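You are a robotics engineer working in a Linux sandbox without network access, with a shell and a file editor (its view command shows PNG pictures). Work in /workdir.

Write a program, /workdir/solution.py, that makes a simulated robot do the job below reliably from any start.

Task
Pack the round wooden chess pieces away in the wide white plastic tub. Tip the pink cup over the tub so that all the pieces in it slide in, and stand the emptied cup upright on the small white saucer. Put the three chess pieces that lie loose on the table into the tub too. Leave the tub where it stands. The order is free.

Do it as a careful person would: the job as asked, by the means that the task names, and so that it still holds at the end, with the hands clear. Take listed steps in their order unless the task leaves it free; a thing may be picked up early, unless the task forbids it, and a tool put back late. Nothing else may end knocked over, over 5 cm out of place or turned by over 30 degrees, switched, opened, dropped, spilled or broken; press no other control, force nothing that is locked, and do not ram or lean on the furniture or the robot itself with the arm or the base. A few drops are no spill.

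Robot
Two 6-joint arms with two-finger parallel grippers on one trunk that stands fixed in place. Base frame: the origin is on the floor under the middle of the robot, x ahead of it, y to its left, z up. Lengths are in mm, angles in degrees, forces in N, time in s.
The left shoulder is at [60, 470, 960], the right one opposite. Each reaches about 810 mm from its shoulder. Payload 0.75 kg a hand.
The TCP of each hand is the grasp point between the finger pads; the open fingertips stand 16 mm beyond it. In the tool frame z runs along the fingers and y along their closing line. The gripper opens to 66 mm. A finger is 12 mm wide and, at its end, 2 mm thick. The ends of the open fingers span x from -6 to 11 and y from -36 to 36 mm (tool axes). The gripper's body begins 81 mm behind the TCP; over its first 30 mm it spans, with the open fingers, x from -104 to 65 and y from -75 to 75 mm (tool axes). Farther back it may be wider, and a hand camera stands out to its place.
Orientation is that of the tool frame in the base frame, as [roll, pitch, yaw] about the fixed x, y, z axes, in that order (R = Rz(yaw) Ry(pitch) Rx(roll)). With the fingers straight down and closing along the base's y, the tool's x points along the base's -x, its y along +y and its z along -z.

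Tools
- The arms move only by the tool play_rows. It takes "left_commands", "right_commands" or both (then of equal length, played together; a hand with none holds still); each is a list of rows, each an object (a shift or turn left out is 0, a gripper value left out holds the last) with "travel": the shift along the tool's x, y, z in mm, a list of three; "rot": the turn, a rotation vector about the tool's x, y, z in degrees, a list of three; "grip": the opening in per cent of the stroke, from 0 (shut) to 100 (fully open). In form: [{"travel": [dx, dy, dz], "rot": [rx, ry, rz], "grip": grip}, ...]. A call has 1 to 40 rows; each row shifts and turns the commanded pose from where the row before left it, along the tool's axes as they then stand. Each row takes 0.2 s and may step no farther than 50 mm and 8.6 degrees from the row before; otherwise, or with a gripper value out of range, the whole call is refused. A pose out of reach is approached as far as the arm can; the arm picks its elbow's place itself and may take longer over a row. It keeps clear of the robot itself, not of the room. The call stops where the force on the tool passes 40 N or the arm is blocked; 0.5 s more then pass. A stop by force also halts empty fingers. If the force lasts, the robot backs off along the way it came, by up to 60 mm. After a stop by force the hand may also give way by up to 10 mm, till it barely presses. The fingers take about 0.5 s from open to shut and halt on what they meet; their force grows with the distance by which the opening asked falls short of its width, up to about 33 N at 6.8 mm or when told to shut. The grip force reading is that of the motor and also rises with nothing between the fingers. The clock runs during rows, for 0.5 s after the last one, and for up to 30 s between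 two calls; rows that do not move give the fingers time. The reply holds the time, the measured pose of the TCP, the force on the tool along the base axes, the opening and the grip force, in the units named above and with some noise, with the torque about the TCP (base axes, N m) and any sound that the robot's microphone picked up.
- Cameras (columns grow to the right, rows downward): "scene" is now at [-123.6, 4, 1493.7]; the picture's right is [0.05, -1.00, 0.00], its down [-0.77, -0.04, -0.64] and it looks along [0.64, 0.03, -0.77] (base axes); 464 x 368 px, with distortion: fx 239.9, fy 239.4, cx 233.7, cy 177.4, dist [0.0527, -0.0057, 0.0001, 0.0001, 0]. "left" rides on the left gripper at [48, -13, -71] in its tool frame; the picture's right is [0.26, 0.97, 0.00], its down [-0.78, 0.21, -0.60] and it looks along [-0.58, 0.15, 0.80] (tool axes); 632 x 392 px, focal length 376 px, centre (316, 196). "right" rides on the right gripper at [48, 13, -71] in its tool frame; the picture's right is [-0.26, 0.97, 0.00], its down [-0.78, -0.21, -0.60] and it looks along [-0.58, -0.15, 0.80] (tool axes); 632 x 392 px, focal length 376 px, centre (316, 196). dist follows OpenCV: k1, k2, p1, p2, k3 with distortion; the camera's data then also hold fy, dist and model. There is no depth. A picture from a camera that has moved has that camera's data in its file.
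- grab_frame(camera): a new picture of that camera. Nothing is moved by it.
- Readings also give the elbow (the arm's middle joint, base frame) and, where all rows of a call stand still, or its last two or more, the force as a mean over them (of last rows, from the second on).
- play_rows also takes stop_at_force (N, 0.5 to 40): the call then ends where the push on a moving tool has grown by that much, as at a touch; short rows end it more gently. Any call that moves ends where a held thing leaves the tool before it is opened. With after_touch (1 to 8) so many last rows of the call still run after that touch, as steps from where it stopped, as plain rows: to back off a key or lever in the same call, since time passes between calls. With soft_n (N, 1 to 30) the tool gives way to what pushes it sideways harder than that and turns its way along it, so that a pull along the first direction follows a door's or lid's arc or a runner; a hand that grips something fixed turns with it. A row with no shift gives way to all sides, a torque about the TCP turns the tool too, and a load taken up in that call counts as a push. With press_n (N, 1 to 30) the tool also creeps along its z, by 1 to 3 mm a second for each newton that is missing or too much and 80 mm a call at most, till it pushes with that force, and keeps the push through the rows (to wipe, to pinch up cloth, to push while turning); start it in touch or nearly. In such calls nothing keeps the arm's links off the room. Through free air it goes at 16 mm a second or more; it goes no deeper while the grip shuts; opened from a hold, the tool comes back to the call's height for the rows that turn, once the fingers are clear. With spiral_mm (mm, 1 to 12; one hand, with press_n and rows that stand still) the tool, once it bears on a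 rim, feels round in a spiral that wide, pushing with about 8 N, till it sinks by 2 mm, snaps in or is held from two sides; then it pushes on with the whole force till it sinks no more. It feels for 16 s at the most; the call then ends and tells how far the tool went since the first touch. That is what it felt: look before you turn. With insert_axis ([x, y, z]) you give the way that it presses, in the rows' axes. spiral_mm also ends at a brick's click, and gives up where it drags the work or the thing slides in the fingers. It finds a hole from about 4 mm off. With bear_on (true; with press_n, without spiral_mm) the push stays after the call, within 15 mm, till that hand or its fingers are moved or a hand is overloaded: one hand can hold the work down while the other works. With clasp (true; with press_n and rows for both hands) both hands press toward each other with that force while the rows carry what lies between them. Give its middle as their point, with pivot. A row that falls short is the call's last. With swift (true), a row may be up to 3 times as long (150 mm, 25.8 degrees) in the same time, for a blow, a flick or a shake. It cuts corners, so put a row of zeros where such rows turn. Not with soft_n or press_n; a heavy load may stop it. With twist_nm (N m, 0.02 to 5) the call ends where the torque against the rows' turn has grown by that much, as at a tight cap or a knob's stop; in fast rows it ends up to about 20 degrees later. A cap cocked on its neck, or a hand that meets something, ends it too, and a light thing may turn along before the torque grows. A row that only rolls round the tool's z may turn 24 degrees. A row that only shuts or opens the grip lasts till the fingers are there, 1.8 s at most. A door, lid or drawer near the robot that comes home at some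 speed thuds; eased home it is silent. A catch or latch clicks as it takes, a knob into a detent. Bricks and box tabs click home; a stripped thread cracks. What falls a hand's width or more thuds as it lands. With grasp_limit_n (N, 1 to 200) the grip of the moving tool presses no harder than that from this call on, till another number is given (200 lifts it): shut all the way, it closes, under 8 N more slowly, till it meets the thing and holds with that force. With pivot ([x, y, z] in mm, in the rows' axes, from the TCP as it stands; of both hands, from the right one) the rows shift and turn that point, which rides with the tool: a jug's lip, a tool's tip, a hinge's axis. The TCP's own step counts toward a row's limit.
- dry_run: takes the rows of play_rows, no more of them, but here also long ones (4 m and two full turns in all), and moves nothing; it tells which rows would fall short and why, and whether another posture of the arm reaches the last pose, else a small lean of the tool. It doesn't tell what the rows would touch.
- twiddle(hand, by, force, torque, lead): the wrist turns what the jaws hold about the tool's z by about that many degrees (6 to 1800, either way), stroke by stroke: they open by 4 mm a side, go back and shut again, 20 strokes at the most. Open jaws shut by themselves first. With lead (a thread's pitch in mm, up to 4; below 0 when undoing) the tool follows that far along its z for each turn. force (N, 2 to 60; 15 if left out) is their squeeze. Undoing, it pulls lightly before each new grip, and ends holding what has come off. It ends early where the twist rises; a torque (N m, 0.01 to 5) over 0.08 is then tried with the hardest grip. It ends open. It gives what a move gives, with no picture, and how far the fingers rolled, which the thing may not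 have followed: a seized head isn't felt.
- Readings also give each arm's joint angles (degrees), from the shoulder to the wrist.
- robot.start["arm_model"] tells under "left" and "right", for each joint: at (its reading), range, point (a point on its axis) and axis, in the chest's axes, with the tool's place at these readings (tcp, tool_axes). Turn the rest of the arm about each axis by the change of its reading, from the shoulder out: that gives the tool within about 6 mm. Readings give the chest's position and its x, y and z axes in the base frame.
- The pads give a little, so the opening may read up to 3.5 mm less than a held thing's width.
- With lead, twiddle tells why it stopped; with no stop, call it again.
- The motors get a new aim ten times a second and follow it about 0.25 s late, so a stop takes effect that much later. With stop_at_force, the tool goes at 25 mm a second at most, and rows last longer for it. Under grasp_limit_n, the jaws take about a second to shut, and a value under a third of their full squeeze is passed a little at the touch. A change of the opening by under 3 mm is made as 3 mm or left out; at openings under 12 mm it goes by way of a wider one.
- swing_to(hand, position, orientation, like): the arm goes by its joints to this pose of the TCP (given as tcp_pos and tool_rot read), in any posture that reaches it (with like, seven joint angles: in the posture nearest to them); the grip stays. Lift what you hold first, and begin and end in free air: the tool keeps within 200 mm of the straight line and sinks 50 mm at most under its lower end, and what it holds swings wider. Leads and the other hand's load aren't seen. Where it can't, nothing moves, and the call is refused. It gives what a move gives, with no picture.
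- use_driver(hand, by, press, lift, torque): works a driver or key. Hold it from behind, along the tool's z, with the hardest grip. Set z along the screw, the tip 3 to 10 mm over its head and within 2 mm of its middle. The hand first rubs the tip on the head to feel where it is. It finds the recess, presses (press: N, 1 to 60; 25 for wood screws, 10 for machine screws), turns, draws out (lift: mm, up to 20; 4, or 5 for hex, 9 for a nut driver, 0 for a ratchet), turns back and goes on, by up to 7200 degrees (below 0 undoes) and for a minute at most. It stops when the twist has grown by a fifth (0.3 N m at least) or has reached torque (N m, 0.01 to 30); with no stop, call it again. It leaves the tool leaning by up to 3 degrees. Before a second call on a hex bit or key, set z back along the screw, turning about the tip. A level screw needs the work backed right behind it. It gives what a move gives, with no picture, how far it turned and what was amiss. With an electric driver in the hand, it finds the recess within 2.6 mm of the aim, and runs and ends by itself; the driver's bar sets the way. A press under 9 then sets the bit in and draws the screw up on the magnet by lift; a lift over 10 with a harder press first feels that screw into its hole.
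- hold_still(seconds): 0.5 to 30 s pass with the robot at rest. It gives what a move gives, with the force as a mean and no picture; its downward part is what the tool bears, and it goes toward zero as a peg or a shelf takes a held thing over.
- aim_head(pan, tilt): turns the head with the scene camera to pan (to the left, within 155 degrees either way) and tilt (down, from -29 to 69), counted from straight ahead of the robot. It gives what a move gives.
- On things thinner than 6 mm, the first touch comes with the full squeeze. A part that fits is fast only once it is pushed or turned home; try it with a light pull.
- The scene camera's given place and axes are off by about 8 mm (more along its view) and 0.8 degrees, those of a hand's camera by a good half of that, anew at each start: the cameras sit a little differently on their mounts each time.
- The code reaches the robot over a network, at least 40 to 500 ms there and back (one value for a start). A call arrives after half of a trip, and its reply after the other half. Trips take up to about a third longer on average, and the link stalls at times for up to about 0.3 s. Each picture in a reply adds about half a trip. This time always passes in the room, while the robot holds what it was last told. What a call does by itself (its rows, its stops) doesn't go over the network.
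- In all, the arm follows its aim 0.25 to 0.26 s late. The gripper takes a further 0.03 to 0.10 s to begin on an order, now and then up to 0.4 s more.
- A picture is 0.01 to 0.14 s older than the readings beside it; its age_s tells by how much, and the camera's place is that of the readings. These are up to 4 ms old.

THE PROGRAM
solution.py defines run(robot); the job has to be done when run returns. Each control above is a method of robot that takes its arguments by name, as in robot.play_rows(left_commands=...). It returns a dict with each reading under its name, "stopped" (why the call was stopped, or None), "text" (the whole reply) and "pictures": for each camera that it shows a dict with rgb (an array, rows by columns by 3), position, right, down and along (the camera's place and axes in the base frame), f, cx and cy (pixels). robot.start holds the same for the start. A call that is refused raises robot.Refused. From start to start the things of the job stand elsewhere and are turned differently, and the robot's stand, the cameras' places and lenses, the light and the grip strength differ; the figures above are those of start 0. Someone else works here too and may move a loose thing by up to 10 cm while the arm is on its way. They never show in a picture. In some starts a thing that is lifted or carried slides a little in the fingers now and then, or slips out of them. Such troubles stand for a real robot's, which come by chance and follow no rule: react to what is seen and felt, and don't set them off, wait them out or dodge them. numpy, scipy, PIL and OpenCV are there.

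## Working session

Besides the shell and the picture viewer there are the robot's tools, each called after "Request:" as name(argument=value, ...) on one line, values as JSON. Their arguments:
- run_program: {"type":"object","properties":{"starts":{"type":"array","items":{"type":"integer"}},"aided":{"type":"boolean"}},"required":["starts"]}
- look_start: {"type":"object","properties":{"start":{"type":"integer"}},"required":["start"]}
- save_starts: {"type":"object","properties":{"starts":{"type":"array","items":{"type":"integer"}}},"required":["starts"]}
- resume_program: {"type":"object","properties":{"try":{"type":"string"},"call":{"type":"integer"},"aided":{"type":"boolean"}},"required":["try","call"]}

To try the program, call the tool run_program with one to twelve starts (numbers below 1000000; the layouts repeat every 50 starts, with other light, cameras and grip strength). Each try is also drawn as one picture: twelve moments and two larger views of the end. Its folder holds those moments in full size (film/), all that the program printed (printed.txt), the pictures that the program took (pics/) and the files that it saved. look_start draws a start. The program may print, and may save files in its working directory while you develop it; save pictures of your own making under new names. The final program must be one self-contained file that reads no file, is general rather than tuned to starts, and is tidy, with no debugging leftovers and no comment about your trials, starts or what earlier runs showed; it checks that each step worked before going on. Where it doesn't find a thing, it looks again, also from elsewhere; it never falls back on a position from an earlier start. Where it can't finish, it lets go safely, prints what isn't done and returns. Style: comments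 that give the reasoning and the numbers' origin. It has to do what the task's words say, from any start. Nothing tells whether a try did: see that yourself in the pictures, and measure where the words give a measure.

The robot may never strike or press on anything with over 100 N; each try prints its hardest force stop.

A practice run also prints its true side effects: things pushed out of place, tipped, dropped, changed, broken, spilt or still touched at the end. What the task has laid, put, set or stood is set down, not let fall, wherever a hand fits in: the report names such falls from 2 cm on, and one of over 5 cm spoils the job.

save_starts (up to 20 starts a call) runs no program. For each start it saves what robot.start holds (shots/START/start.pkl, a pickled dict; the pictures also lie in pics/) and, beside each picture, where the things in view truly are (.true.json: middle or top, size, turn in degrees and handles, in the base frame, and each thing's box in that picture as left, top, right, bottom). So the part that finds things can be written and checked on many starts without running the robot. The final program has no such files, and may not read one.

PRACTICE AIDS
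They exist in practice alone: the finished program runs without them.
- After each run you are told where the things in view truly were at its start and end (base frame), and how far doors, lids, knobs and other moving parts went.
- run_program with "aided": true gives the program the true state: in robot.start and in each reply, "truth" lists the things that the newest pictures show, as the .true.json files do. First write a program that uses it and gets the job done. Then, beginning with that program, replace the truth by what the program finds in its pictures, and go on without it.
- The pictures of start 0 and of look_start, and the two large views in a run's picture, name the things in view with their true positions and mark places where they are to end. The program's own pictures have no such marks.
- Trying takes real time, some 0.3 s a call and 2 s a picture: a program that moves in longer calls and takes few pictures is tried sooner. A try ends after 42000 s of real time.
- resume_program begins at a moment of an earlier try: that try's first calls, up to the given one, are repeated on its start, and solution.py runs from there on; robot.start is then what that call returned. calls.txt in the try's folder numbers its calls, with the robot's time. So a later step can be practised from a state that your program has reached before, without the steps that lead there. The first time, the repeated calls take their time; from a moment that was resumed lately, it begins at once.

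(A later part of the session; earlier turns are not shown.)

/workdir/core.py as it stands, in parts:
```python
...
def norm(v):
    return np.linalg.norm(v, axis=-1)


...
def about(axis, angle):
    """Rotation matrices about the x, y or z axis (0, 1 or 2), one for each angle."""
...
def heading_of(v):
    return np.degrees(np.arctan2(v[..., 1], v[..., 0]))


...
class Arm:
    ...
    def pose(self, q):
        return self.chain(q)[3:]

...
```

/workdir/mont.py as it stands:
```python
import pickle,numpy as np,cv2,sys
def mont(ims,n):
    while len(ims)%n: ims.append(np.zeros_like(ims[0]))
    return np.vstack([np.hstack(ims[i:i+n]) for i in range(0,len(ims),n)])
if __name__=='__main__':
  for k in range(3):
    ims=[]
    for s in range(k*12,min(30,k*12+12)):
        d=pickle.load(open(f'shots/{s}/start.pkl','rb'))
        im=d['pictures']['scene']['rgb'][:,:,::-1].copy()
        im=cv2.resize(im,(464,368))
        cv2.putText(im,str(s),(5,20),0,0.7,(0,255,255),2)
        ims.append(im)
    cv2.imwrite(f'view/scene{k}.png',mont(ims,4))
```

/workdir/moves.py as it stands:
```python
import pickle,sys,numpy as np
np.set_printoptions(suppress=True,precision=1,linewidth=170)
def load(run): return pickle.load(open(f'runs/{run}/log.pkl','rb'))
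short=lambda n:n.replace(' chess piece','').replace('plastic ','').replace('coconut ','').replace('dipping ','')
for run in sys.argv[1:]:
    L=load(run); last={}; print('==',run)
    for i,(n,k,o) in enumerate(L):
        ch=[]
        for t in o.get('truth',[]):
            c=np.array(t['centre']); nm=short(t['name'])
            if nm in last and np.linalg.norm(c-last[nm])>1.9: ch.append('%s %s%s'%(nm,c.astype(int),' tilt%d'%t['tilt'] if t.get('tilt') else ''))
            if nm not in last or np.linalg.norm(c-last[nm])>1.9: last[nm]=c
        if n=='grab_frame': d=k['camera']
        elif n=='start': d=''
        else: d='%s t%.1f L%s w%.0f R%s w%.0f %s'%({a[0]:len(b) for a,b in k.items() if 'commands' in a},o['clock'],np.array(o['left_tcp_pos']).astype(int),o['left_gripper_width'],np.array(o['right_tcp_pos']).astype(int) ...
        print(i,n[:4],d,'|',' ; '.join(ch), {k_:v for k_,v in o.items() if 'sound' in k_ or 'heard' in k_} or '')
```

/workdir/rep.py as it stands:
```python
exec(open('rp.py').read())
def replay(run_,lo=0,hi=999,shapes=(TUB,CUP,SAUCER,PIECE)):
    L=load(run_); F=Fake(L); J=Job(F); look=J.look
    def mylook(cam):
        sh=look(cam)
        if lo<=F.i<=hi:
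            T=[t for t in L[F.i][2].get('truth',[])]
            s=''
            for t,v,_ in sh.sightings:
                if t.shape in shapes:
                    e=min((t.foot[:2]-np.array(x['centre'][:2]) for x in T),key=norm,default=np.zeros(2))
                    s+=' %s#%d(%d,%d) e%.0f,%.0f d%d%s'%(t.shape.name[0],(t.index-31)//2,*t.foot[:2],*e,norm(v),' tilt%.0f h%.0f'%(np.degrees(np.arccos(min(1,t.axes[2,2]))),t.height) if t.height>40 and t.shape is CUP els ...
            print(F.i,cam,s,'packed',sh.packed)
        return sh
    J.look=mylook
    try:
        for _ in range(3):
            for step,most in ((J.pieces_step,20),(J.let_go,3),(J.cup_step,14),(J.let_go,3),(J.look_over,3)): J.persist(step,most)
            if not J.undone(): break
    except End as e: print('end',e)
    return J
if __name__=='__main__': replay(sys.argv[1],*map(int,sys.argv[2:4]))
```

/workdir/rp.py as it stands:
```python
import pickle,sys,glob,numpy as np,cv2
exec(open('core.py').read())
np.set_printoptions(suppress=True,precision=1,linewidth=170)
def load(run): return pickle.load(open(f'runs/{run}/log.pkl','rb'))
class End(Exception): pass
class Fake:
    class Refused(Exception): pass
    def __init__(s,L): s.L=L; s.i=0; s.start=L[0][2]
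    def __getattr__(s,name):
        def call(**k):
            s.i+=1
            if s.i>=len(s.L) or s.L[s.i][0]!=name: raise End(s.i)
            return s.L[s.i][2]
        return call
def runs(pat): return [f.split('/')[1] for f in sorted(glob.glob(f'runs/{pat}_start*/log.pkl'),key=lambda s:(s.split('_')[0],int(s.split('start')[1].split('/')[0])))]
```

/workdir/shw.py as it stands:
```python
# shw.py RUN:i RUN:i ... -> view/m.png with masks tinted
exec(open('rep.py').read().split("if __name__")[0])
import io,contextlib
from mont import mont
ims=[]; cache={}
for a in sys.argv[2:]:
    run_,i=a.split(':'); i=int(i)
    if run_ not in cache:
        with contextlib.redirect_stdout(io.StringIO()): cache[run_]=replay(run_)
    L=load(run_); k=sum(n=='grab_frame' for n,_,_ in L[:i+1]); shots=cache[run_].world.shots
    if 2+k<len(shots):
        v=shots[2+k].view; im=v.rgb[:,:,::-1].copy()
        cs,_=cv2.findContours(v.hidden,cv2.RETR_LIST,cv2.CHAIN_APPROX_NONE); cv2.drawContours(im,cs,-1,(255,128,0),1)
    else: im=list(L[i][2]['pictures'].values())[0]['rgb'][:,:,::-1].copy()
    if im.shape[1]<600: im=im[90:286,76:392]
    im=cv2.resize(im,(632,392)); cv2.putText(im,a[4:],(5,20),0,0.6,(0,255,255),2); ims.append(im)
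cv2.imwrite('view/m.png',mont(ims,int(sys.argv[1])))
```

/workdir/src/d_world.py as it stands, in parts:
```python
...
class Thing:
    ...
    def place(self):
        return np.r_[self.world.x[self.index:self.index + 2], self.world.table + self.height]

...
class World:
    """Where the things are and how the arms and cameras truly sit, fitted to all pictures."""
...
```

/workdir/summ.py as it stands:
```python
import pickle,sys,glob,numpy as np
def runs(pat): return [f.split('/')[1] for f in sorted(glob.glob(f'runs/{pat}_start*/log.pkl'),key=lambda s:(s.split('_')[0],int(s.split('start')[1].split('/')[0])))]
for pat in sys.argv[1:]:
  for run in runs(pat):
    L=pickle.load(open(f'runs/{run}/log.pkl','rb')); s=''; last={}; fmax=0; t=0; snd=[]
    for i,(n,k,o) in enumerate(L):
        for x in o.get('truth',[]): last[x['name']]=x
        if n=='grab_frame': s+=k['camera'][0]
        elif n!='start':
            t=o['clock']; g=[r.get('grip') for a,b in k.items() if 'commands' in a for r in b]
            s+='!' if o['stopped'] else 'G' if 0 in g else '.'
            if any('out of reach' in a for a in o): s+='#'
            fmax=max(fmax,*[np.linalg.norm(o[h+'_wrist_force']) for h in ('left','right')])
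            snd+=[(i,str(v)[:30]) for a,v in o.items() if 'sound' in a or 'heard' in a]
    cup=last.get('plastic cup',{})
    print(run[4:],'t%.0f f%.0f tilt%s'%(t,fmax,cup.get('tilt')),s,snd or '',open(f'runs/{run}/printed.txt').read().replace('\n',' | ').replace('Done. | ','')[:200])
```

Request:
run_program(starts=[2,4,10,18,19,20,21,22,23,24,27,28], aided=true)

```text
start 2: the program ran to its end; ended at 51 s after 40 calls; force stops 0; side effects: none; picture: runs/014_start2/film.png
truly, at the start (base frame, mm): plastic cup middle [450.0, 250.0, 755.0], turned 90.0 degrees; coconut basin middle [542.0, 80.0, 760.0], turned 93.0 degrees; red adviser chess piece middle [450.0, 250.0, 755.0], turned 90.0 degrees; dipping dish middle [349.0, 301.0, 741.0], turned 51.0 degrees; black general chess piece middle [454.0, -69.0, 737.0], turned 160.0 degrees; black elephant chess piece middle [272.0, 43.0, 737.0], turned 9.0 degrees; red horse chess piece middle [355.0, 18.0, 737.0], turned 57.0 degrees
truly, at the end (base frame, mm): plastic cup middle [348.0, 300.0, 767.0], turned 129.0 degrees; coconut basin middle [542.0, 80.0, 760.0], turned 93.0 degrees; red adviser chess piece middle [511.0, 122.0, 755.0], turned -51.0 degrees; red elephant chess piece middle [539.0, 122.0, 749.0], turned -97.0 degrees; dipping dish middle [348.0, 300.0, 741.0], turned 50.0 degrees; black general chess piece middle [543.0, 50.0, 741.0], turned 168.0 degrees; black elephant chess piece middle [507.0, 118.0, 741.0], turned 47.0 degrees; red horse chess piece middle [568.0, 95.0, 741.0], turned 52.0 degrees
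Done.

start 4: the program ran to its end; ended at 66 s after 44 calls; force stops 0; side effects: none; picture: runs/014_start4/film.png
truly, at the start (base frame, mm): plastic cup middle [450.0, 250.0, 755.0], turned 90.0 degrees; coconut basin middle [546.0, 30.0, 760.0], turned -4.0 degrees; red adviser chess piece middle [450.0, 250.0, 755.0], turned 90.0 degrees; dipping dish middle [333.0, 236.0, 741.0], turned 26.0 degrees; black general chess piece middle [516.0, -217.0, 737.0], turned 134.0 degrees; black elephant chess piece middle [306.0, -77.0, 737.0], turned 71.0 degrees; red horse chess piece middle [247.0, 55.0, 737.0], turned -42.0 degrees
truly, at the end (base frame, mm): plastic cup middle [333.0, 237.0, 767.0], turned 111.0 degrees; coconut basin middle [546.0, 32.0, 760.0], turned -4.0 degrees; red adviser chess piece middle [498.0, 64.0, 741.0], turned -34.0 degrees; red elephant chess piece middle [565.0, 29.0, 749.0], turned 21.0 degrees; dipping dish middle [333.0, 237.0, 741.0], turned 29.0 degrees; black general chess piece middle [516.0, 33.0, 741.0], turned -176.0 degrees; black elephant chess piece middle [551.0, 2.0, 741.0], turned 145.0 degrees; red horse chess piece middle [549.0, 61.0, 741.0], turned 48.0 degrees
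Done.

start 10: the program ran to its end; ended at 52 s after 38 calls; force stops 0; side effects: none; picture: runs/014_start10/film.png
truly, at the start (base frame, mm): plastic cup middle [400.0, 200.0, 755.0], turned 90.0 degrees; coconut basin middle [503.0, 37.0, 760.0], turned -179.0 degrees; red adviser chess piece middle [400.0, 200.0, 755.0], turned 90.0 degrees; red elephant chess piece middle [400.0, 200.0, 741.0], turned 90.0 degrees; dipping dish middle [252.0, 67.0, 741.0], turned -56.0 degrees; black general chess piece middle [341.0, -222.0, 737.0], turned 53.0 degrees; black elephant chess piece middle [236.0, -198.0, 737.0], turned -107.0 degrees; red horse chess piece middle [268.0, -98.0, 737.0], turned 167.0 degrees; folding table middle [450.0, 0.0, 365.0], turned 90.0 degrees
truly, at the end (base frame, mm): plastic cup middle [251.0, 68.0, 768.0], turned 85.0 degrees; coconut basin middle [502.0, 35.0, 760.0], turned -179.0 degrees; red adviser chess piece middle [443.0, 67.0, 751.0], turned 47.0 degrees; red elephant chess piece middle [494.0, 58.0, 748.0], turned 79.0 degrees; dipping dish middle [251.0, 68.0, 741.0], turned -56.0 degrees; black general chess piece middle [488.0, 10.0, 741.0], turned -100.0 degrees; black elephant chess piece middle [546.0, 45.0, 741.0], turned -85.0 degrees; red horse chess piece middle [466.0, 66.0, 741.0], turned -131.0 degrees
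Done.

start 18: the program ran to its end; ended at 54 s after 41 calls; force stops 0; side effects: none; picture: runs/014_start18/film.png
truly, at the start (base frame, mm): plastic cup middle [450.0, 150.0, 755.0], turned 90.0 degrees; coconut basin middle [534.0, -46.0, 760.0], turned 103.0 degrees; red adviser chess piece middle [450.0, 150.0, 755.0], turned 90.0 degrees; dipping dish middle [239.0, 67.0, 741.0], turned -66.0 degrees; black general chess piece middle [496.0, -223.0, 737.0], turned 48.0 degrees; black elephant chess piece middle [385.0, -254.0, 737.0], turned 53.0 degrees; red horse chess piece middle [362.0, -16.0, 737.0], turned -81.0 degrees
truly, at the end (base frame, mm): plastic cup middle [237.0, 68.0, 767.0], turned 59.0 degrees; coconut basin middle [534.0, -46.0, 760.0], turned 103.0 degrees; red adviser chess piece middle [476.0, -33.0, 741.0], turned 21.0 degrees; red elephant chess piece middle [508.0, 1.0, 741.0], turned 47.0 degrees; dipping dish middle [237.0, 68.0, 741.0], turned -65.0 degrees; black general chess piece middle [521.0, -31.0, 741.0], turned 8.0 degrees; black elephant chess piece middle [516.0, -74.0, 741.0], turned 5.0 degrees; red horse chess piece middle [552.0, -21.0, 741.0], turned -57.0 degrees
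Done.

start 19: the program ran to its end; ended at 60 s after 41 calls; force stops 0; side effects: none; picture: runs/014_start19/film.png
truly, at the start (base frame, mm): plastic cup middle [450.0, 250.0, 755.0], turned 90.0 degrees; coconut basin middle [550.0, 56.0, 760.0], turned -175.0 degrees; red adviser chess piece middle [450.0, 250.0, 755.0], turned 90.0 degrees; dipping dish middle [354.0, 247.0, 741.0], turned -90.0 degrees; black general chess piece middle [485.0, -187.0, 737.0], turned 5.0 degrees; black elephant chess piece middle [237.0, -41.0, 737.0], turned -152.0 degrees; red horse chess piece middle [395.0, -77.0, 737.0], turned -168.0 degrees
truly, at the end (base frame, mm): plastic cup middle [353.0, 247.0, 768.0], turned 74.0 degrees; coconut basin middle [552.0, 58.0, 760.0], turned -175.0 degrees; red adviser chess piece middle [495.0, 71.0, 741.0], turned 1.0 degrees; red elephant chess piece middle [563.0, 71.0, 749.0], turned 144.0 degrees; dipping dish middle [353.0, 247.0, 741.0], turned -90.0 degrees; black general chess piece middle [526.0, 81.0, 741.0], turned -43.0 degrees; black elephant chess piece middle [538.0, 30.0, 741.0], turned -28.0 degrees; red horse chess piece middle [580.0, 40.0, 741.0], turned -149.0 degrees
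Done.

start 20: the program ran to its end; ended at 53 s after 39 calls; force stops 0; side effects: none; picture: runs/014_start20/film.png
truly, at the start (base frame, mm): plastic cup middle [400.0, 150.0, 755.0], turned 90.0 degrees; coconut basin middle [491.0, -50.0, 760.0], turned -79.0 degrees; red adviser chess piece middle [400.0, 150.0, 755.0], turned 90.0 degrees; red elephant chess piece middle [400.0, 150.0, 741.0], turned 90.0 degrees; dipping dish middle [240.0, 109.0, 741.0], turned 167.0 degrees; black general chess piece middle [411.0, -236.0, 737.0], turned -151.0 degrees; black elephant chess piece middle [278.0, -85.0, 737.0], turned -24.0 degrees; red horse chess piece middle [325.0, -157.0, 737.0], turned 139.0 degrees; folding table middle [450.0, -50.0, 365.0], turned 90.0 degrees
truly, at the end (base frame, mm): plastic cup middle [240.0, 109.0, 768.0], turned 74.0 degrees; coconut basin middle [489.0, -44.0, 760.0], turned -80.0 degrees; red adviser chess piece middle [466.0, 1.0, 741.0], turned 80.0 degrees; red elephant chess piece middle [441.0, -3.0, 749.0], turned 69.0 degrees; dipping dish middle [240.0, 109.0, 741.0], turned 167.0 degrees; black general chess piece middle [491.0, -18.0, 741.0], turned 177.0 degrees; black elephant chess piece middle [464.0, -62.0, 741.0], turned -47.0 degrees; red horse chess piece middle [503.0, -80.0, 741.0], turned -133.0 degrees
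Done.

start 21: the program ran to its end; ended at 70 s after 47 calls; force stops 0; side effects: none; picture: runs/014_start21/film.png
truly, at the start (base frame, mm): plastic cup middle [450.0, 250.0, 755.0], turned 90.0 degrees; coconut basin middle [563.0, 39.0, 760.0], turned 88.0 degrees; red adviser chess piece middle [450.0, 250.0, 755.0], turned 90.0 degrees; red elephant chess piece middle [450.0, 250.0, 741.0], turned 90.0 degrees; dipping dish middle [252.0, 141.0, 741.0], turned 50.0 degrees; black general chess piece middle [521.0, -231.0, 737.0], turned -13.0 degrees; black elephant chess piece middle [324.0, -127.0, 737.0], turned 119.0 degrees; red horse chess piece middle [253.0, 38.0, 737.0], turned -62.0 degrees
truly, at the end (base frame, mm): plastic cup middle [253.0, 141.0, 768.0], turned 50.0 degrees; coconut basin middle [560.0, 35.0, 760.0], turned 89.0 degrees; red adviser chess piece middle [563.0, 40.0, 741.0], turned 64.0 degrees; red elephant chess piece middle [501.0, 68.0, 752.0], turned 36.0 degrees; dipping dish middle [253.0, 141.0, 741.0], turned 50.0 degrees; black general chess piece middle [591.0, 74.0, 741.0], turned -50.0 degrees; black elephant chess piece middle [520.0, 56.0, 741.0], turned 152.0 degrees; red horse chess piece middle [579.0, 10.0, 741.0], turned 11.0 degrees
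Done.

start 22: the program ran to its end; ended at 77 s after 50 calls; force stops 0; side effects: none; picture: runs/014_start22/film.png
truly, at the start (base frame, mm): plastic cup middle [500.0, 300.0, 755.0], turned 90.0 degrees; coconut basin middle [603.0, 98.0, 760.0], turned 105.0 degrees; red adviser chess piece middle [500.0, 300.0, 755.0], turned 90.0 degrees; dipping dish middle [381.0, 297.0, 741.0], turned 35.0 degrees; black general chess piece middle [568.0, -207.0, 737.0], turned 136.0 degrees; black elephant chess piece middle [326.0, -65.0, 737.0], turned 79.0 degrees; red horse chess piece middle [404.0, 89.0, 737.0], turned 133.0 degrees
truly, at the end (base frame, mm): plastic cup middle [381.0, 299.0, 767.0], turned 115.0 degrees; coconut basin middle [602.0, 100.0, 760.0], turned 105.0 degrees; red adviser chess piece middle [583.0, 154.0, 741.0], turned 179.0 degrees; red elephant chess piece middle [547.0, 107.0, 741.0], turned 151.0 degrees; dipping dish middle [381.0, 299.0, 741.0], turned 35.0 degrees; black general chess piece middle [623.0, 125.0, 741.0], turned 158.0 degrees; black elephant chess piece middle [631.0, 82.0, 741.0], turned 165.0 degrees; red horse chess piece middle [580.0, 106.0, 741.0], turned 36.0 degrees
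Done.

start 23: the program ran to its end; ended at 66 s after 52 calls; force stops 1, the hardest at 40 N; side effects: none; picture: runs/014_start23/film.png
truly, at the start (base frame, mm): plastic cup middle [450.0, 250.0, 755.0], turned 90.0 degrees; coconut basin middle [580.0, 50.0, 760.0], turned 90.0 degrees; red adviser chess piece middle [450.0, 250.0, 755.0], turned 90.0 degrees; dipping dish middle [327.0, 91.0, 741.0], turned 161.0 degrees; black general chess piece middle [383.0, -186.0, 737.0], turned 75.0 degrees; black elephant chess piece middle [266.0, -135.0, 737.0], turned -165.0 degrees; red horse chess piece middle [443.0, -75.0, 737.0], turned 173.0 degrees
truly, at the end (base frame, mm): plastic cup middle [327.0, 92.0, 767.0], turned 77.0 degrees; coconut basin middle [581.0, 52.0, 760.0], turned 90.0 degrees; red adviser chess piece middle [524.0, 96.0, 750.0], turned 43.0 degrees; red elephant chess piece middle [582.0, -5.0, 741.0], turned 167.0 degrees; dipping dish middle [326.0, 92.0, 741.0], turned 161.0 degrees; black general chess piece middle [558.0, 32.0, 741.0], turned -135.0 degrees; black elephant chess piece middle [568.0, 75.0, 741.0], turned -133.0 degrees; red horse chess piece middle [612.0, 33.0, 741.0], turned 166.0 degrees
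Stopped: stopped in row 4 (left hand): the force on the tool passed its limit at 40 N (the readings are from after the stop); the commanded pose is now the measured one
Done.

start 24: the program ran to its end; ended at 62 s after 41 calls; force stops 0; side effects: none; picture: runs/014_start24/film.png
truly, at the start (base frame, mm): plastic cup middle [450.0, 150.0, 755.0], turned 90.0 degrees; coconut basin middle [580.0, -50.0, 760.0], turned 90.0 degrees; red adviser chess piece middle [450.0, 150.0, 755.0], turned 90.0 degrees; red elephant chess piece middle [450.0, 150.0, 741.0], turned 90.0 degrees; dipping dish middle [236.0, 3.0, 741.0], turned 165.0 degrees; black general chess piece middle [517.0, -237.0, 737.0], turned 86.0 degrees; black elephant chess piece middle [251.0, -196.0, 737.0], turned -85.0 degrees; red horse chess piece middle [406.0, -149.0, 737.0], turned 162.0 degrees
truly, at the end (base frame, mm): plastic cup middle [236.0, 2.0, 767.0], turned 65.0 degrees; coconut basin middle [580.0, -50.0, 760.0], turned 90.0 degrees; red adviser chess piece middle [538.0, -9.0, 741.0], turned 81.0 degrees; red elephant chess piece middle [532.0, -5.0, 755.0], turned 83.0 degrees; dipping dish middle [236.0, 3.0, 741.0], turned 166.0 degrees; black general chess piece middle [596.0, -75.0, 741.0], turned -141.0 degrees; black elephant chess piece middle [594.0, -33.0, 741.0], turned -176.0 degrees; red horse chess piece middle [554.0, -65.0, 741.0], turned -52.0 degrees
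Done.

start 27: the program ran to its end; ended at 71 s after 40 calls; force stops 0; side effects: none; picture: runs/014_start27/film.png
truly, at the start (base frame, mm): plastic cup middle [450.0, 250.0, 755.0], turned 90.0 degrees; coconut basin middle [561.0, -2.0, 760.0], turned -1.0 degrees; red adviser chess piece middle [450.0, 250.0, 755.0], turned 90.0 degrees; dipping dish middle [271.0, 238.0, 741.0], turned 174.0 degrees; black general chess piece middle [594.0, -205.0, 737.0], turned -158.0 degrees; black elephant chess piece middle [301.0, -168.0, 737.0], turned 165.0 degrees; red horse chess piece middle [355.0, -3.0, 737.0], turned -177.0 degrees
truly, at the end (base frame, mm): plastic cup middle [270.0, 239.0, 768.0], turned 45.0 degrees; coconut basin middle [560.0, 0.0, 760.0], turned -1.0 degrees; red adviser chess piece middle [507.0, 20.0, 741.0], turned -107.0 degrees; red elephant chess piece middle [497.0, 27.0, 763.0], turned 13.0 degrees; dipping dish middle [270.0, 239.0, 741.0], turned 173.0 degrees; black general chess piece middle [543.0, -26.0, 755.0], turned -141.0 degrees; black elephant chess piece middle [545.0, -24.0, 741.0], turned -3.0 degrees; red horse chess piece middle [544.0, 25.0, 741.0], turned 148.0 degrees
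Done.

start 28: the program ran to its end; ended at 67 s after 42 calls; force stops 0; side effects: coconut basin was pushed out of place; picture: runs/014_start28/film.png
truly, at the start (base frame, mm): plastic cup middle [400.0, 200.0, 755.0], turned 90.0 degrees; coconut basin middle [530.0, 0.0, 760.0], turned 90.0 degrees; red adviser chess piece middle [400.0, 200.0, 755.0], turned 90.0 degrees; red elephant chess piece middle [400.0, 200.0, 741.0], turned 90.0 degrees; dipping dish middle [286.0, 54.0, 741.0], turned -76.0 degrees; black general chess piece middle [429.0, -186.0, 737.0], turned -79.0 degrees; black elephant chess piece middle [251.0, -42.0, 737.0], turned -146.0 degrees; red horse chess piece middle [366.0, 17.0, 737.0], turned -107.0 degrees; folding table middle [450.0, 0.0, 365.0], turned 90.0 degrees
truly, at the end (base frame, mm): plastic cup middle [282.0, 56.0, 767.0], turned 99.0 degrees; coconut basin middle [581.0, -62.0, 760.0], turned 99.0 degrees; red adviser chess piece middle [561.0, -60.0, 741.0], turned 101.0 degrees; red elephant chess piece middle [534.0, -36.0, 741.0], turned 117.0 degrees; dipping dish middle [281.0, 56.0, 741.0], turned -76.0 degrees; black general chess piece middle [551.0, -91.0, 741.0], turned -154.0 degrees; black elephant chess piece middle [583.0, -95.0, 741.0], turned 141.0 degrees; red horse chess piece middle [576.0, -29.0, 741.0], turned 6.0 degrees
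Done.
```

```bash
cd /workdir && sed -i "s/for t in o.get('truth',\[\]):/for t in [t for t in o.get('truth',[]) if any(w in t['name'] for w in ('chess','plastic cup','basin','dipping'))]:/" moves.py && python3 summ.py 014; python3 moves.py 014_start28 | cut -c1-220; python3 rep.py 014_start28
```

```text
start2 t50 f24 tilt0 .lG.lr..l.lG.l..s.lG.lr..l.lG.l.rl..l.sl  
start4 t64 f33 tilt4 .rrG.rl..rrG.rl..s.r.lG.lr..l.lG.l.rsl..l.sl  
start10 t51 f27 tilt0 .llG.lr..rG.r..rG.rl..l.lG.l.rsl..l.sl  
start18 t53 f31 tilt1 .rG.r..rG.r.rG.rl..rG.r..l.lG.l.rsl..l.sl  
start19 t60 f31 tilt1 .llG.lr..rG..lG.l..lG.lr..l.lG.l.rl..l.sl  
start20 t52 f33 tilt1 .rG.rl..rG.r..rG.rl..s.l.lG.l.rsl..l.sl  
start21 t69 f30 tilt1 .lG.l..rG..lG.lr..s.l.l.lG.lr..l.lG.l.rsl..l.sl  
start22 t76 f33 tilt1 .l.lG.lr..llG.lr..rs.r.rG..lG.lr..l.lG.l.rsl..l.sl  
start23 t65 f30 tilt7 .lG.l..l!.llG.lr..rG..ls.l.slr.lG.l..l.lG.l.rl..l.sl  Stopped: stopped in row 4 (left hand): the force on the tool passed its limit at 40 N (the readings are from after the stop); the commanded pose is now the measured one | 
start24 t61 f30 tilt1 .rG.r..r.rG.rl..s.rG.rl..l.lG.l.rsl..l.sl [(32, 'thud')] 
start27 t70 f25 tilt1 s.sl.lG.l..rG.r..rG.rl..l.lG.l.rsl..l.sl  
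start28 t65 f28 tilt20 .rrG.rl..lG.l..s.l.rG.rl..l.lG.l.rsl..l.sl  
== 014_start28
0 star  |  
1 play {'l': 5, 'r': 5} t2.0 L[ 333  395 1010] w66 R[ 417 -199  792] w66  |  
2 grab right |  
3 grab right |  
4 play {'r': 4} t5.2 L[ 333  397 1009] w66 R[ 431 -196  747] w31  |  
5 play {'r': 7} t7.5 L[ 332  397 1009] w66 R[491 -30 829] w31  | black general [492 -18 824] tilt19 
6 grab right | black general [493 -16 824] tilt19 
7 grab left |  
8 play {'r': 4} t10.6 L[ 332  397 1009] w66 R[490 -28 751] w44  | basin [523  -3 761] ; black general [490 -13 741] 
9 play {'l': 14, 'r': 14} t14.5 L[357   3 788] w66 R[ 323 -401 1014] w66  |  
10 grab left |  
11 play {'l': 4} t17.0 L[366   5 747] w29 R[ 321 -402 1014] w66  |  
12 play {'l': 9} t19.7 L[524  27 833] w29 R[ 321 -403 1013] w66  | red horse [528  26 822] tilt17 
13 grab left |  
14 play {'l': 4} t22.2 L[523  29 754] w43 R[ 321 -403 1014] w66  | red horse [527  27 741] 
15 play {'l': 4} t23.9 L[524  31 833] w43 R[ 321 -403 1014] w66  |  
16 grab scene |  
17 play {'l': 4} t26.2 L[255 -94 966] w66 R[ 321 -403 1014] w66  |  
18 grab left |  
19 play {'l': 8, 'r': 8} t29.4 L[ 340  395 1009] w66 R[257 -57 792] w66  |  
20 grab right |  
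21 play {'r': 4} t31.9 L[ 338  397 1008] w66 R[250 -51 749] w29  | black elephant [249 -43 737] 
22 play {'r': 9} t34.8 L[ 338  397 1008] w66 R[521 -42 832] w29  | black elephant [518 -37 824] tilt7 
23 grab right |  
24 grab left |  
25 play {'r': 4} t38.0 L[ 338  397 1008] w66 R[518 -43 749] w43  | black general [466   9 741] ; black elephant [516 -37 741] 
26 play {'l': 9, 'r': 9} t40.7 L[330  68 855] w66 R[ 327 -399 1013] w66  |  
27 grab left |  
28 play {'l': 2} t42.6 L[445 220 831] w66 R[ 324 -401 1012] w66  |  
29 grab left |  
30 play {'l': 7} t46.3 L[399 195 758] w56 R[ 323 -402 1011] w66  |  
31 play {'l': 9} t49.0 L[527   1 846] w57 R[ 323 -402 1011] w66  | cup [526   1 823] tilt17 ; basin [533 -92 760] ; red adviser [524   9 820] tilt17 ; red elephant [525   4 807] tilt17 ; black general [487 -56 741] ; bla
32 grab left | red adviser [526   8 820] tilt17 
33 play {'l': 31} t56.7 L[282  47 828] w55 R[ 322 -403 1011] w66  | cup [287  57 817] tilt19 ; basin [581 -62 760] ; red adviser [561 -60 741] tilt180 ; red elephant [534 -36 741] tilt180 ; black general [551 -91 741] ; 
34 grab right |  
35 grab scene |  
36 grab left |  
37 play {'l': 2} t59.9 L[278  46 789] w55 R[ 322 -403 1011] w66  | cup [283  56 779] tilt19 
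38 play {'l': 8} t62.6 L[322  68 860] w66 R[ 322 -403 1011] w66  | cup [282  56 767] tilt20 ; dish [281  56 741] 
39 grab left |  
40 play {'l': 6} t65.4 L[ 337  387 1009] w66 R[ 322 -403 1012] w66  |  
41 grab scene |  
42 grab left |  
2 right  p#4(435,-195) e6,-9 d119 packed 0
3 right  p#4(435,-195) e6,-9 d119 packed 0
6 right  packed 0
7 left  t#0(523,-5) e-6,-5 d572 c#1(395,195) e-4,-4 d420 p#3(360,11) e-6,-6 d566 packed 0
10 left  t#0(520,-3) e-1,-1 d223 p#3(358,13) e-7,-3 d141 packed 0
13 left  t#0(519,-3) e-2,-1 d134 packed 1
16 scene  t#0(519,-4) e-4,-1 d957 c#1(394,196) e-5,-3 d919 s#2(283,50) e-3,-4 d853 packed 0
18 left  c#1(393,197) e-6,-3 d449 s#2(279,50) e-6,-4 d343 p#5(243,-44) e-7,-3 d326 packed 0
20 right  p#5(249,-44) e-2,-3 d117 packed 0
23 right  packed 1
24 left  t#0(522,0) e-0,3 d568 c#1(396,200) e-3,0 d418 packed 0
27 left  s#2(282,53) e-3,-1 d214 packed 0
29 left  c#1(394,202) e-6,3 d177 packed 0
32 left  packed 1
34 right  t#6(562,-51) e1,9 d541 packed 0
35 scene  t#6(570,-52) e9,7 d965 packed 0
36 left  packed 0
39 left  c#7(280,59) e-0,3 d184 tilt3 h47 s#2(281,54) e0,-1 d231 packed 0
41 scene  t#6(572,-54) e-8,8 d991 c#7(280,58) e-1,3 d807 tilt3 h47 packed 0
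42 left  t#6(574,-54) e-6,8 d638 packed 0
```

View /workdir/runs/014_start28/film.png

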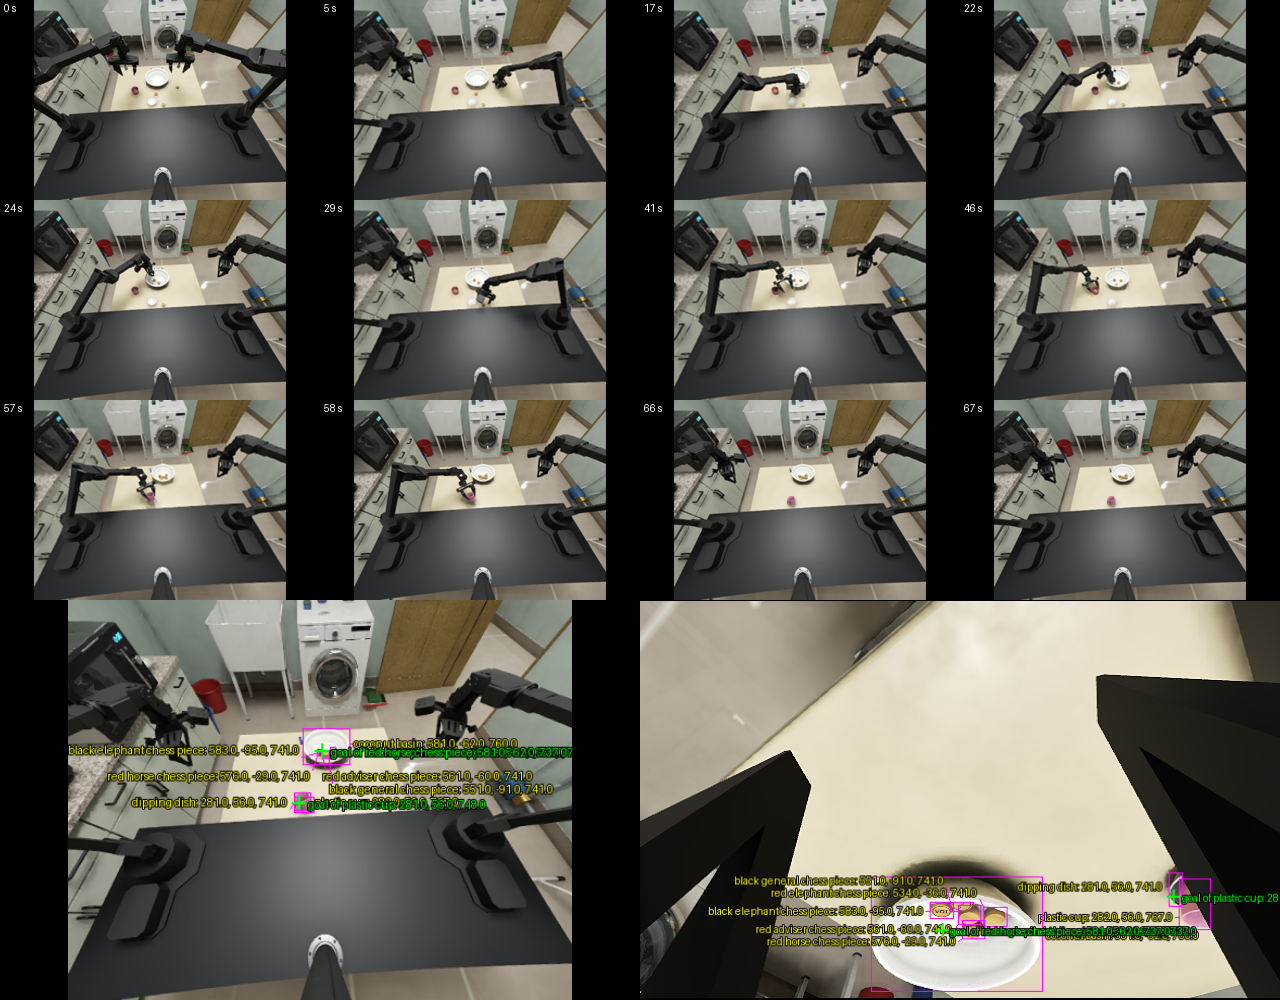

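```bash
cd /workdir && python3 shw.py 2 014_start28:29 014_start28:32 014_start28:36 014_start28:39 && python3 - <<'EOF'
import pickle,numpy as np
L=pickle.load(open('/workdir/runs/014_start28/log.pkl','rb'))
for i in (29,30,31,32,33,37,38,39):
    n,k,o=L[i]
    print(i,n,o.get('clock'),o.get('left_wrist_force'),o.get('left_finger_force'),o.get('left_gripper_width'))
    for t in o['truth']:
        if any(w in t['name'] for w in ('chess','plastic cup','basin')): print('    ',t['name'][:14],t['centre'],t.get('yaw'),t.get('tilt'))
for r in L[31][1]['left_commands']: print(np.round(r['travel'],1),np.round(r['rot'],1))
EOF
```

```text
29 grab_frame None None None None
     plastic cup [400.0, 200.0, 755.0] 90.0 0
     coconut basin [523.0, -3.0, 760.0] 87.0 0
     red adviser ch [400.0, 200.0, 755.0] 90.0 0
     red elephant c [400.0, 200.0, 741.0] 90.0 0
     black general  [466.0, 9.0, 741.0] -136.0 0
     black elephant [516.0, -37.0, 741.0] 127.0 0
     red horse ches [527.0, 27.0, 741.0] -7.0 0
30 play_rows 46.3 [9.2, -2.1, -2.8] 9.9 56.3
     plastic cup [400.0, 199.0, 755.0] 90.0 0
     coconut basin [523.0, -3.0, 760.0] 87.0 0
     red adviser ch [400.0, 199.0, 755.0] 90.0 0
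     red elephant c [400.0, 199.0, 741.0] 90.0 0
     black general  [466.0, 9.0, 741.0] -136.0 0
     black elephant [516.0, -37.0, 741.0] 127.0 0
     red horse ches [527.0, 27.0, 741.0] -7.0 0
31 play_rows 49.0 [-14.2, 10.8, 4.2] 11.0 56.8
     plastic cup [526.0, 1.0, 823.0] 167.0 17
     coconut basin [533.0, -92.0, 760.0] 61.0 0
     red adviser ch [524.0, 9.0, 820.0] 170.0 17
     red elephant c [525.0, 4.0, 807.0] 170.0 17
     black general  [487.0, -56.0, 741.0] -161.0 0
     black elephant [513.0, -119.0, 741.0] 102.0 0
     red horse ches [550.0, -65.0, 741.0] -32.0 0
32 grab_frame None None None None
     plastic cup [527.0, 0.0, 823.0] 167.0 17
     coconut basin [533.0, -93.0, 760.0] 61.0 0
     red adviser ch [526.0, 8.0, 820.0] 170.0 17
     red elephant c [526.0, 3.0, 807.0] 170.0 17
     black general  [488.0, -56.0, 741.0] -162.0 0
     black elephant [513.0, -119.0, 741.0] 102.0 0
     red horse ches [550.0, -66.0, 741.0] -32.0 0
33 play_rows 56.7 [2.4, -1.4, 4.5] 10.0 55.4
     plastic cup [287.0, 57.0, 817.0] 97.0 19
     coconut basin [581.0, -62.0, 760.0] 99.0 0
     red adviser ch [561.0, -60.0, 741.0] 101.0 180
     red elephant c [534.0, -36.0, 741.0] 117.0 180
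     black general  [551.0, -91.0, 741.0] -154.0 0
     black elephant [583.0, -95.0, 741.0] 141.0 0
     red horse ches [576.0, -29.0, 741.0] 6.0 0
37 play_rows 59.9 [2.4, 0.2, 3.5] 9.6 55.4
     plastic cup [283.0, 56.0, 779.0] 98.0 19
     coconut basin [581.0, -62.0, 760.0] 99.0 0
     red adviser ch [561.0, -60.0, 741.0] 101.0 180
     red elephant c [534.0, -36.0, 741.0] 117.0 180
     black general  [551.0, -91.0, 741.0] -154.0 0
     black elephant [583.0, -95.0, 741.0] 141.0 0
     red horse ches [576.0, -29.0, 741.0] 6.0 0
38 play_rows 62.6 [-0.2, -0.2, -8.4] 0.0 65.9
     plastic cup [282.0, 56.0, 767.0] 99.0 20
     coconut basin [581.0, -62.0, 760.0] 99.0 0
     red adviser ch [561.0, -60.0, 741.0] 101.0 180
     red elephant c [534.0, -36.0, 741.0] 117.0 180
     black general  [551.0, -91.0, 741.0] -154.0 0
     black elephant [583.0, -95.0, 741.0] 141.0 0
     red horse ches [576.0, -29.0, 741.0] 6.0 0
39 grab_frame None None None None
     plastic cup [282.0, 56.0, 767.0] 99.0 20
     coconut basin [581.0, -62.0, 760.0] 99.0 0
     red adviser ch [561.0, -60.0, 741.0] 101.0 180
     red elephant c [534.0, -36.0, 741.0] 117.0 180
     black general  [551.0, -91.0, 741.0] -154.0 0
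     black elephant [583.0, -95.0, 741.0] 141.0 0
     red horse ches [576.0, -29.0, 741.0] 6.0 0
[ 15.7   1.4 -15.5] [-0.8  0.3 -0.4]
[ 16.6  -0.6 -16.5] [ 0.  -0.1 -0. ]
[ 25.6  -1.5 -25.5] [0.1 0.4 0.1]
[-12.6 -42.3  11.5] [ 8.7 -0.1 -9.3]
[  4.9 -38.3   3.2] [ 8.6  0.7 -9. ]
[  9.4 -36.4  13.1] [ 8.6 -0.8 -8.3]
[ 15.6 -30.9  13.7] [ 8.5  0.7 -8.8]
[ 15.3 -26.6  22.9] [ 8.4 -1.8 -8. ]
[ 27.2 -17.7  20.8] [ 8.5  1.8 -8.4]
```

View /workdir/view/m.png

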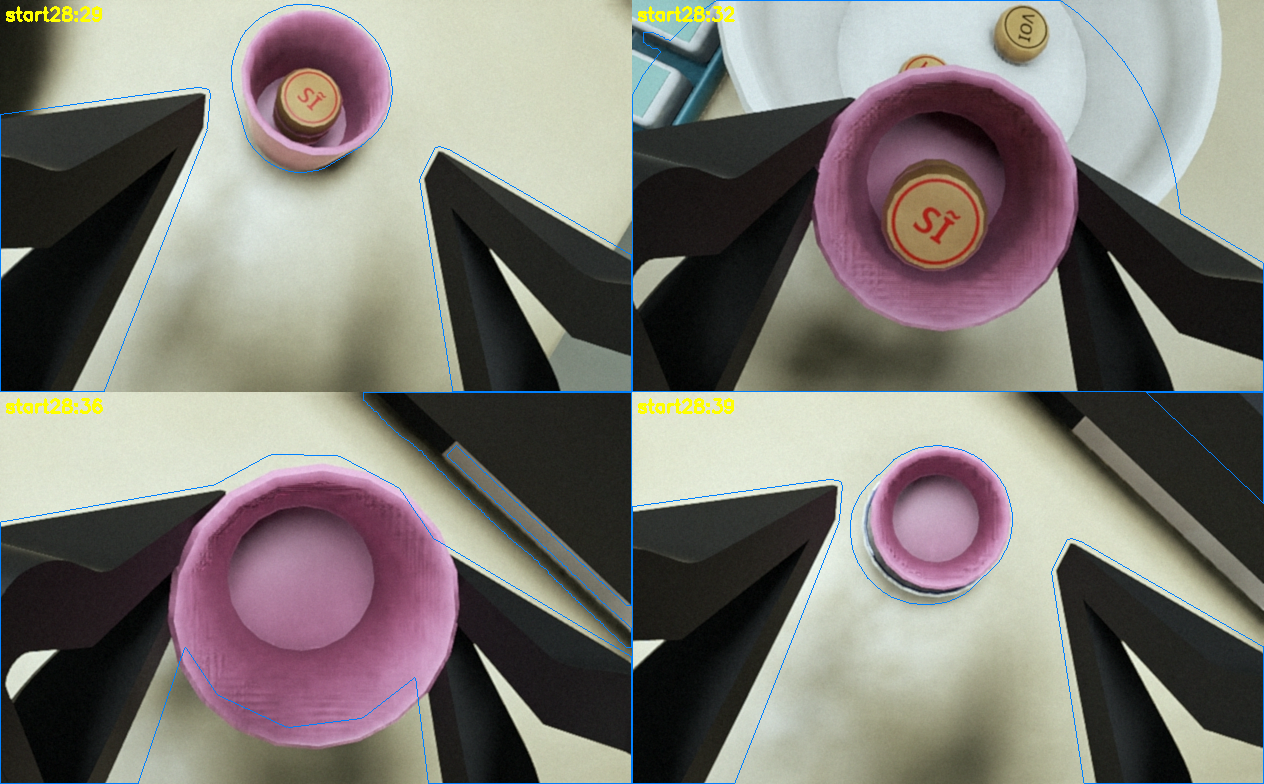

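```bash
cd /workdir && cat > sl1.py <<'EOF'
exec(open('rp.py').read())
for pat in sys.argv[1:]:
  for run_ in runs(pat):
    L=load(run_); s=''; ps=''; held={}
    for i,(n,k,o) in enumerate(L):
        if n!='play_rows': continue
        T={t['name']:t for t in o['truth']}
        for h in ('left','right'):
            w=o[h+'_gripper_width']; p=np.array(o[h+'_tcp_pos']); r=o[h+'_tool_rot']; R=about(2,r[2])@about(1,r[1])@about(0,r[0])
            c=T.get('plastic cup')
            if 50<w<61 and c and norm(p-c['centre'])<40:
                d=(np.array(c['centre'])-p)@about(2,heading_of(R[:,2])); s+=' [%d %d,%d t%s w%.1f]'%(i,d[0],d[2],c.get('tilt'),w)
            if 25<w<36:
                for nme,t in T.items():
                    if 'chess' in nme and norm(p-t['centre'])<30:
                        d=(np.array(t['centre'])-p)@R
                        if nme in held and held[nme][0]==h and i-held[nme][2]<4: ps+=' %.0f'%norm(d-held[nme][1])
                        held[nme]=(h,d,i)
    print(run_[4:],s,'| pieces',ps)
EOF
python3 sl1.py 012 013 014 | cut -c1-230
```

```text
start0  [31 0,-4 t0 w57.4] [32 0,-8 t1 w57.4] [34 -2,-1 t1 w57.4] [38 -2,-2 t1 w57.4] | pieces  2 2 1
start1  [30 -5,8 t0 w55.9] [31 -4,-1 t3 w55.9] [33 -7,9 t2 w55.9] [37 -7,9 t2 w55.9] | pieces  7 5 1
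start5  [25 -4,1 t0 w55.7] [26 -3,-6 t1 w55.7] [28 -4,1 t0 w55.7] [31 -4,1 t0 w55.7] | pieces  3 4 5
start6  [35 -1,-7 t0 w55.5] [36 -2,-1 t0 w55.5] [38 1,-7 t0 w55.5] [42 0,-7 t1 w55.5] | pieces  4 2 2 5
start12  [26 -3,0 t0 w57.4] [27 -3,1 t0 w57.4] [29 -2,0 t0 w57.4] [33 -2,0 t0 w57.4] [38 0,2 t10 w55.1] [39 -2,3 t3 w55.1] [43 -2,4 t0 w55.1] | pieces  9 6 6
start13  [25 2,-5 t0 w58.2] [26 1,-5 t1 w58.1] [28 1,-5 t0 w58.1] [31 1,-5 t1 w58.1] | pieces  1 1 2
start25  [24 0,-7 t0 w55.1] [25 -1,-4 t1 w55.1] [27 0,-6 t0 w55.1] [31 0,-6 t0 w55.1] | pieces  5 4 2
start26  [21 4,-10 t0 w58.2] [22 3,-10 t0 w58.2] [24 3,-10 t0 w58.2] [31 3,-10 t0 w58.6] [32 1,-9 t1 w58.6] [34 4,-9 t2 w58.0] [37 4,-8 t3 w57.5] [47 4,-8 t6 w58.4] [48 5,-9 t5 w58.2] [52 5,-9 t0 w58.2] | pieces  7 8 3
start2  [79 -1,-16 t10 w57.0] [80 0,-16 t1 w57.0] [83 0,-16 t2 w57.0] | pieces  1 3
start3  [28 -3,0 t0 w57.9] [29 0,-4 t1 w57.9] [31 -3,0 t1 w57.9] [35 -3,0 t1 w57.9] | pieces  3 7 5
start4  [52 7,-9 t0 w58.0] [53 7,-15 t1 w58.0] [55 2,-7 t1 w58.0] [59 3,-7 t0 w58.0] | pieces  14 13 10
start7  [46 -3,-3 t0 w58.8] [47 -3,0 t1 w58.8] [49 -2,-2 t1 w58.8] [53 -2,-3 t1 w58.8] | pieces  1 8 6
start8  [26 10,-26 t0 w60.4] [27 7,-21 t1 w60.4] [29 8,-25 t0 w60.4] [33 8,-25 t0 w60.4] | pieces  8 4 4
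start9  [28 4,-10 t0 w58.6] [29 4,-14 t0 w58.6] [31 2,-11 t0 w58.6] [35 3,-10 t0 w58.6] [40 0,-12 t0 w58.5] [41 2,-12 t10 w58.5] [45 0,-12 t1 w58.5] | pieces  2 4 5
start10  [41 0,-11 t0 w58.2] [42 -3,-6 t1 w57.2] [44 0,-9 t1 w57.2] [48 0,-9 t1 w57.2] | pieces  3 5 4
start11  [25 4,-15 t0 w55.9] [26 2,-10 t1 w55.9] [28 2,-13 t1 w55.9] [32 3,-10 t3 w55.5] | pieces  8 8 6
start14  [30 1,-9 t0 w56.3] [31 1,-7 t1 w56.3] [33 2,-9 t0 w56.3] [36 2,-10 t0 w56.3] | pieces  2 3 3
start15  [28 0,-8 t0 w59.0] [29 1,-8 t0 w59.0] [31 -5,-7 t1 w55.5] [35 -5,-7 t1 w55.5] | pieces  4 5 4
start16  [39 0,-15 t0 w58.8] [40 0,-6 t0 w58.8] [42 0,-14 t0 w58.8] [46 0,-14 t0 w58.8] | pieces  10 7 13
start17  [27 2,-11 t0 w56.0] [28 1,-6 t1 w56.0] [30 4,-11 t1 w56.0] [33 4,-10 t1 w56.0] | pieces  10 6 3
start2  [29 -5,-10 t0 w56.4] [30 -3,-7 t0 w56.4] [32 -2,-10 t1 w56.4] [35 -2,-10 t0 w56.4] | pieces  1 3 2
start4  [32 2,0 t0 w57.7] [33 1,-6 t2 w57.4] [35 1,4 t3 w57.0] [39 1,3 t1 w57.0] | pieces  15 10 6
start10  [26 1,-10 t0 w58.5] [27 -1,-6 t1 w58.5] [29 1,-9 t2 w57.8] [33 0,-9 t0 w57.8] | pieces  4 5 9
start18  [29 -5,-4 t0 w56.0] [30 -5,-3 t1 w56.0] [32 -5,-3 t1 w55.9] [36 -5,-3 t1 w55.9] | pieces  3 2 2
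start19  [31 4,-8 t2 w60.8] [33 4,-10 t1 w60.8] [36 3,-10 t1 w60.8] | pieces  2 2 2
start20  [27 1,-4 t0 w57.7] [28 2,-9 t0 w57.7] [30 -5,-2 t2 w54.3] [34 -5,-2 t0 w54.3] | pieces  2 3 2
start21  [35 0,-6 t0 w58.0] [36 0,-8 t2 w57.5] [38 -3,-3 t2 w57.0] [42 -3,-3 t1 w57.0] | pieces  2 3 2
start22  [38 -7,-7 t0 w56.1] [39 -5,-3 t1 w56.1] [41 -5,-8 t0 w56.1] [45 -5,-8 t0 w56.1] | pieces  7 7 5
start23  [41 3,-14 t0 w60.2] [42 2,-22 t2 w60.6] [44 0,-19 t3 w60.0] [47 -1,-19 t1 w60.0] | pieces  1 3 4
start24  [29 1,-10 t0 w57.5] [30 0,-7 t0 w57.5] [32 2,-11 t0 w57.5] [36 1,-10 t1 w57.5] | pieces  5 7 5
start27  [28 5,-15 t0 w57.7] [29 3,-12 t0 w57.7] [31 1,-13 t0 w57.7] [35 2,-13 t1 w57.7] | pieces  6 8 5
start28  [30 -2,-3 t0 w56.3] [31 0,-23 t17 w56.8] [33 -9,-11 t19 w55.4] [37 -8,-10 t19 w55.4] | pieces  9 14 14
```

```bash
cd /workdir && cat > sl2.py <<'EOF'
exec(open('rep.py').read().split("if __name__")[0])
import io,contextlib
sh_=World.see_hold; out=[]
def my(W,shot):
    arm=shot.arm; a0=arm.load.axes[:,2].copy(); pl0=arm.load.place.copy(); r=sh_(W,shot); p,R=arm.pose(arm.joints); H=about(2,heading_of(R[:,2]))
    i=[i for i,(n,k,o) in enumerate(L) if n=='grab_frame' and o['pictures'].get(shot.camera) is shot.picture][0]
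    c={t['name']:t for t in L[i][2]['truth']}['plastic cup']; ax=R@arm.load.axes[:,2]
    out.append('%d: in hand %s tilt %.0f/%s err%s %s'%(i,((R@arm.load.place)@H).astype(int),np.degrees(np.arccos(ax[2])),c.get('tilt'),((p+R@arm.load.place-10*ax-c['centre'])@H).astype(int),'' if norm(pl0-arm.load.place) else 'NOFIT')); return r
World.see_hold=my
load0=load
for pat in sys.argv[1:]:
  for run_ in runs(pat):
    out.clear(); L=load0(run_); load=lambda r:L
    with contextlib.redirect_stdout(io.StringIO()): J=replay(run_)
    print(run_[4:],' | '.join(out),'off',J.arms[0].offset)
EOF
python3 sl2.py 014
```

```text
start2 31: in hand [1 0 0] tilt 1/0 err[ 1  2 -1]  | 34: in hand [1 0 0] tilt 0/1 err[1 0 1]  off [-0.3  0.   0.3  0.7 -1.2  0.8]
start4 34: in hand [-3  0  2] tilt 1/2 err[-8  0  0]  | 38: in hand [-3  0  5] tilt 2/3 err[0 7 0]  off [-1.2  0.3 -0.1  3.6  2.5  0.4]
start10 28: in hand [1 0 0] tilt 1/1 err[ 2  2 -1]  | 32: in hand [0 0 1] tilt 2/2 err[-2  2  0]  off [ 0.  -0.   0.2 -0.9 -1.8 -0.7]
start18 31: in hand [-6  0  5] tilt 1/1 err[0 0 3]  | 35: in hand [-6  0  5] tilt 0/1 err[-1  0  2]  off [-0.1 -0.1 -0.3  0.4  0.1 -0.1]
start19 32: in hand [ 5  0 -6] tilt 2/1 err[ 1 -2  0]  | 35: in hand [ 6  0 -6] tilt 0/1 err[1 2 2]  off [ 0.6 -0.2 -0.1 -2.7  0.2  0.1]
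start20 29: in hand [1 0 5] tilt 1/0 err[ 0 -8  0]  | 33: in hand [-5  0  7] tilt 2/2 err[6 0 0]  off [-0.6  0.3 -0.3  1.2  1.5  3.5]
start21 37: in hand [-2  0  3] tilt 2/2 err[-2 -1  0]  | 41: in hand [-3  0  6] tilt 1/2 err[ 2 -1  1]  off [-0.1  0.2 -0.1  0.5  1.1 -0. ]
start22 40: in hand [-1  0  2] tilt 1/1 err[2 0 0]  | 44: in hand [-1  0  2] tilt 0/0 err[ 0 -2  2]  off [-0.5 -0.  -0.1  0.7 -1.2 -4.9]
start23 43: in hand [  1   0 -11] tilt 2/2 err[-3 -1  0]  | 46: in hand [  0   0 -10] tilt 2/3 err[0 0 1]  off [ 0.1  0.3 -0.5  0.2  1.2  2.3]
start24 31: in hand [0 0 2] tilt 1/0 err[0 1 1]  | 35: in hand [0 0 3] tilt 0/0 err[-1  1  3]  off [-0.4 -0.1  0.2  0.9 -1.  -0.8]
start27 30: in hand [0 0 3] tilt 0/1 err[ 0 -1  1]  | 34: in hand [0 0 4] tilt 1/0 err[0 0 3]  off [-1.8  0.3 -0.3  4.2 -0.4  0.7]
start28 32: in hand [ -3   1 -10] tilt 0/17 err[-9 -4  0]  | 36: in hand [-7  2 -4] tilt 0/19 err[1 0 0]  off [ 0.2  0.2 -0.6  1.4  3.4 -0.8]
```

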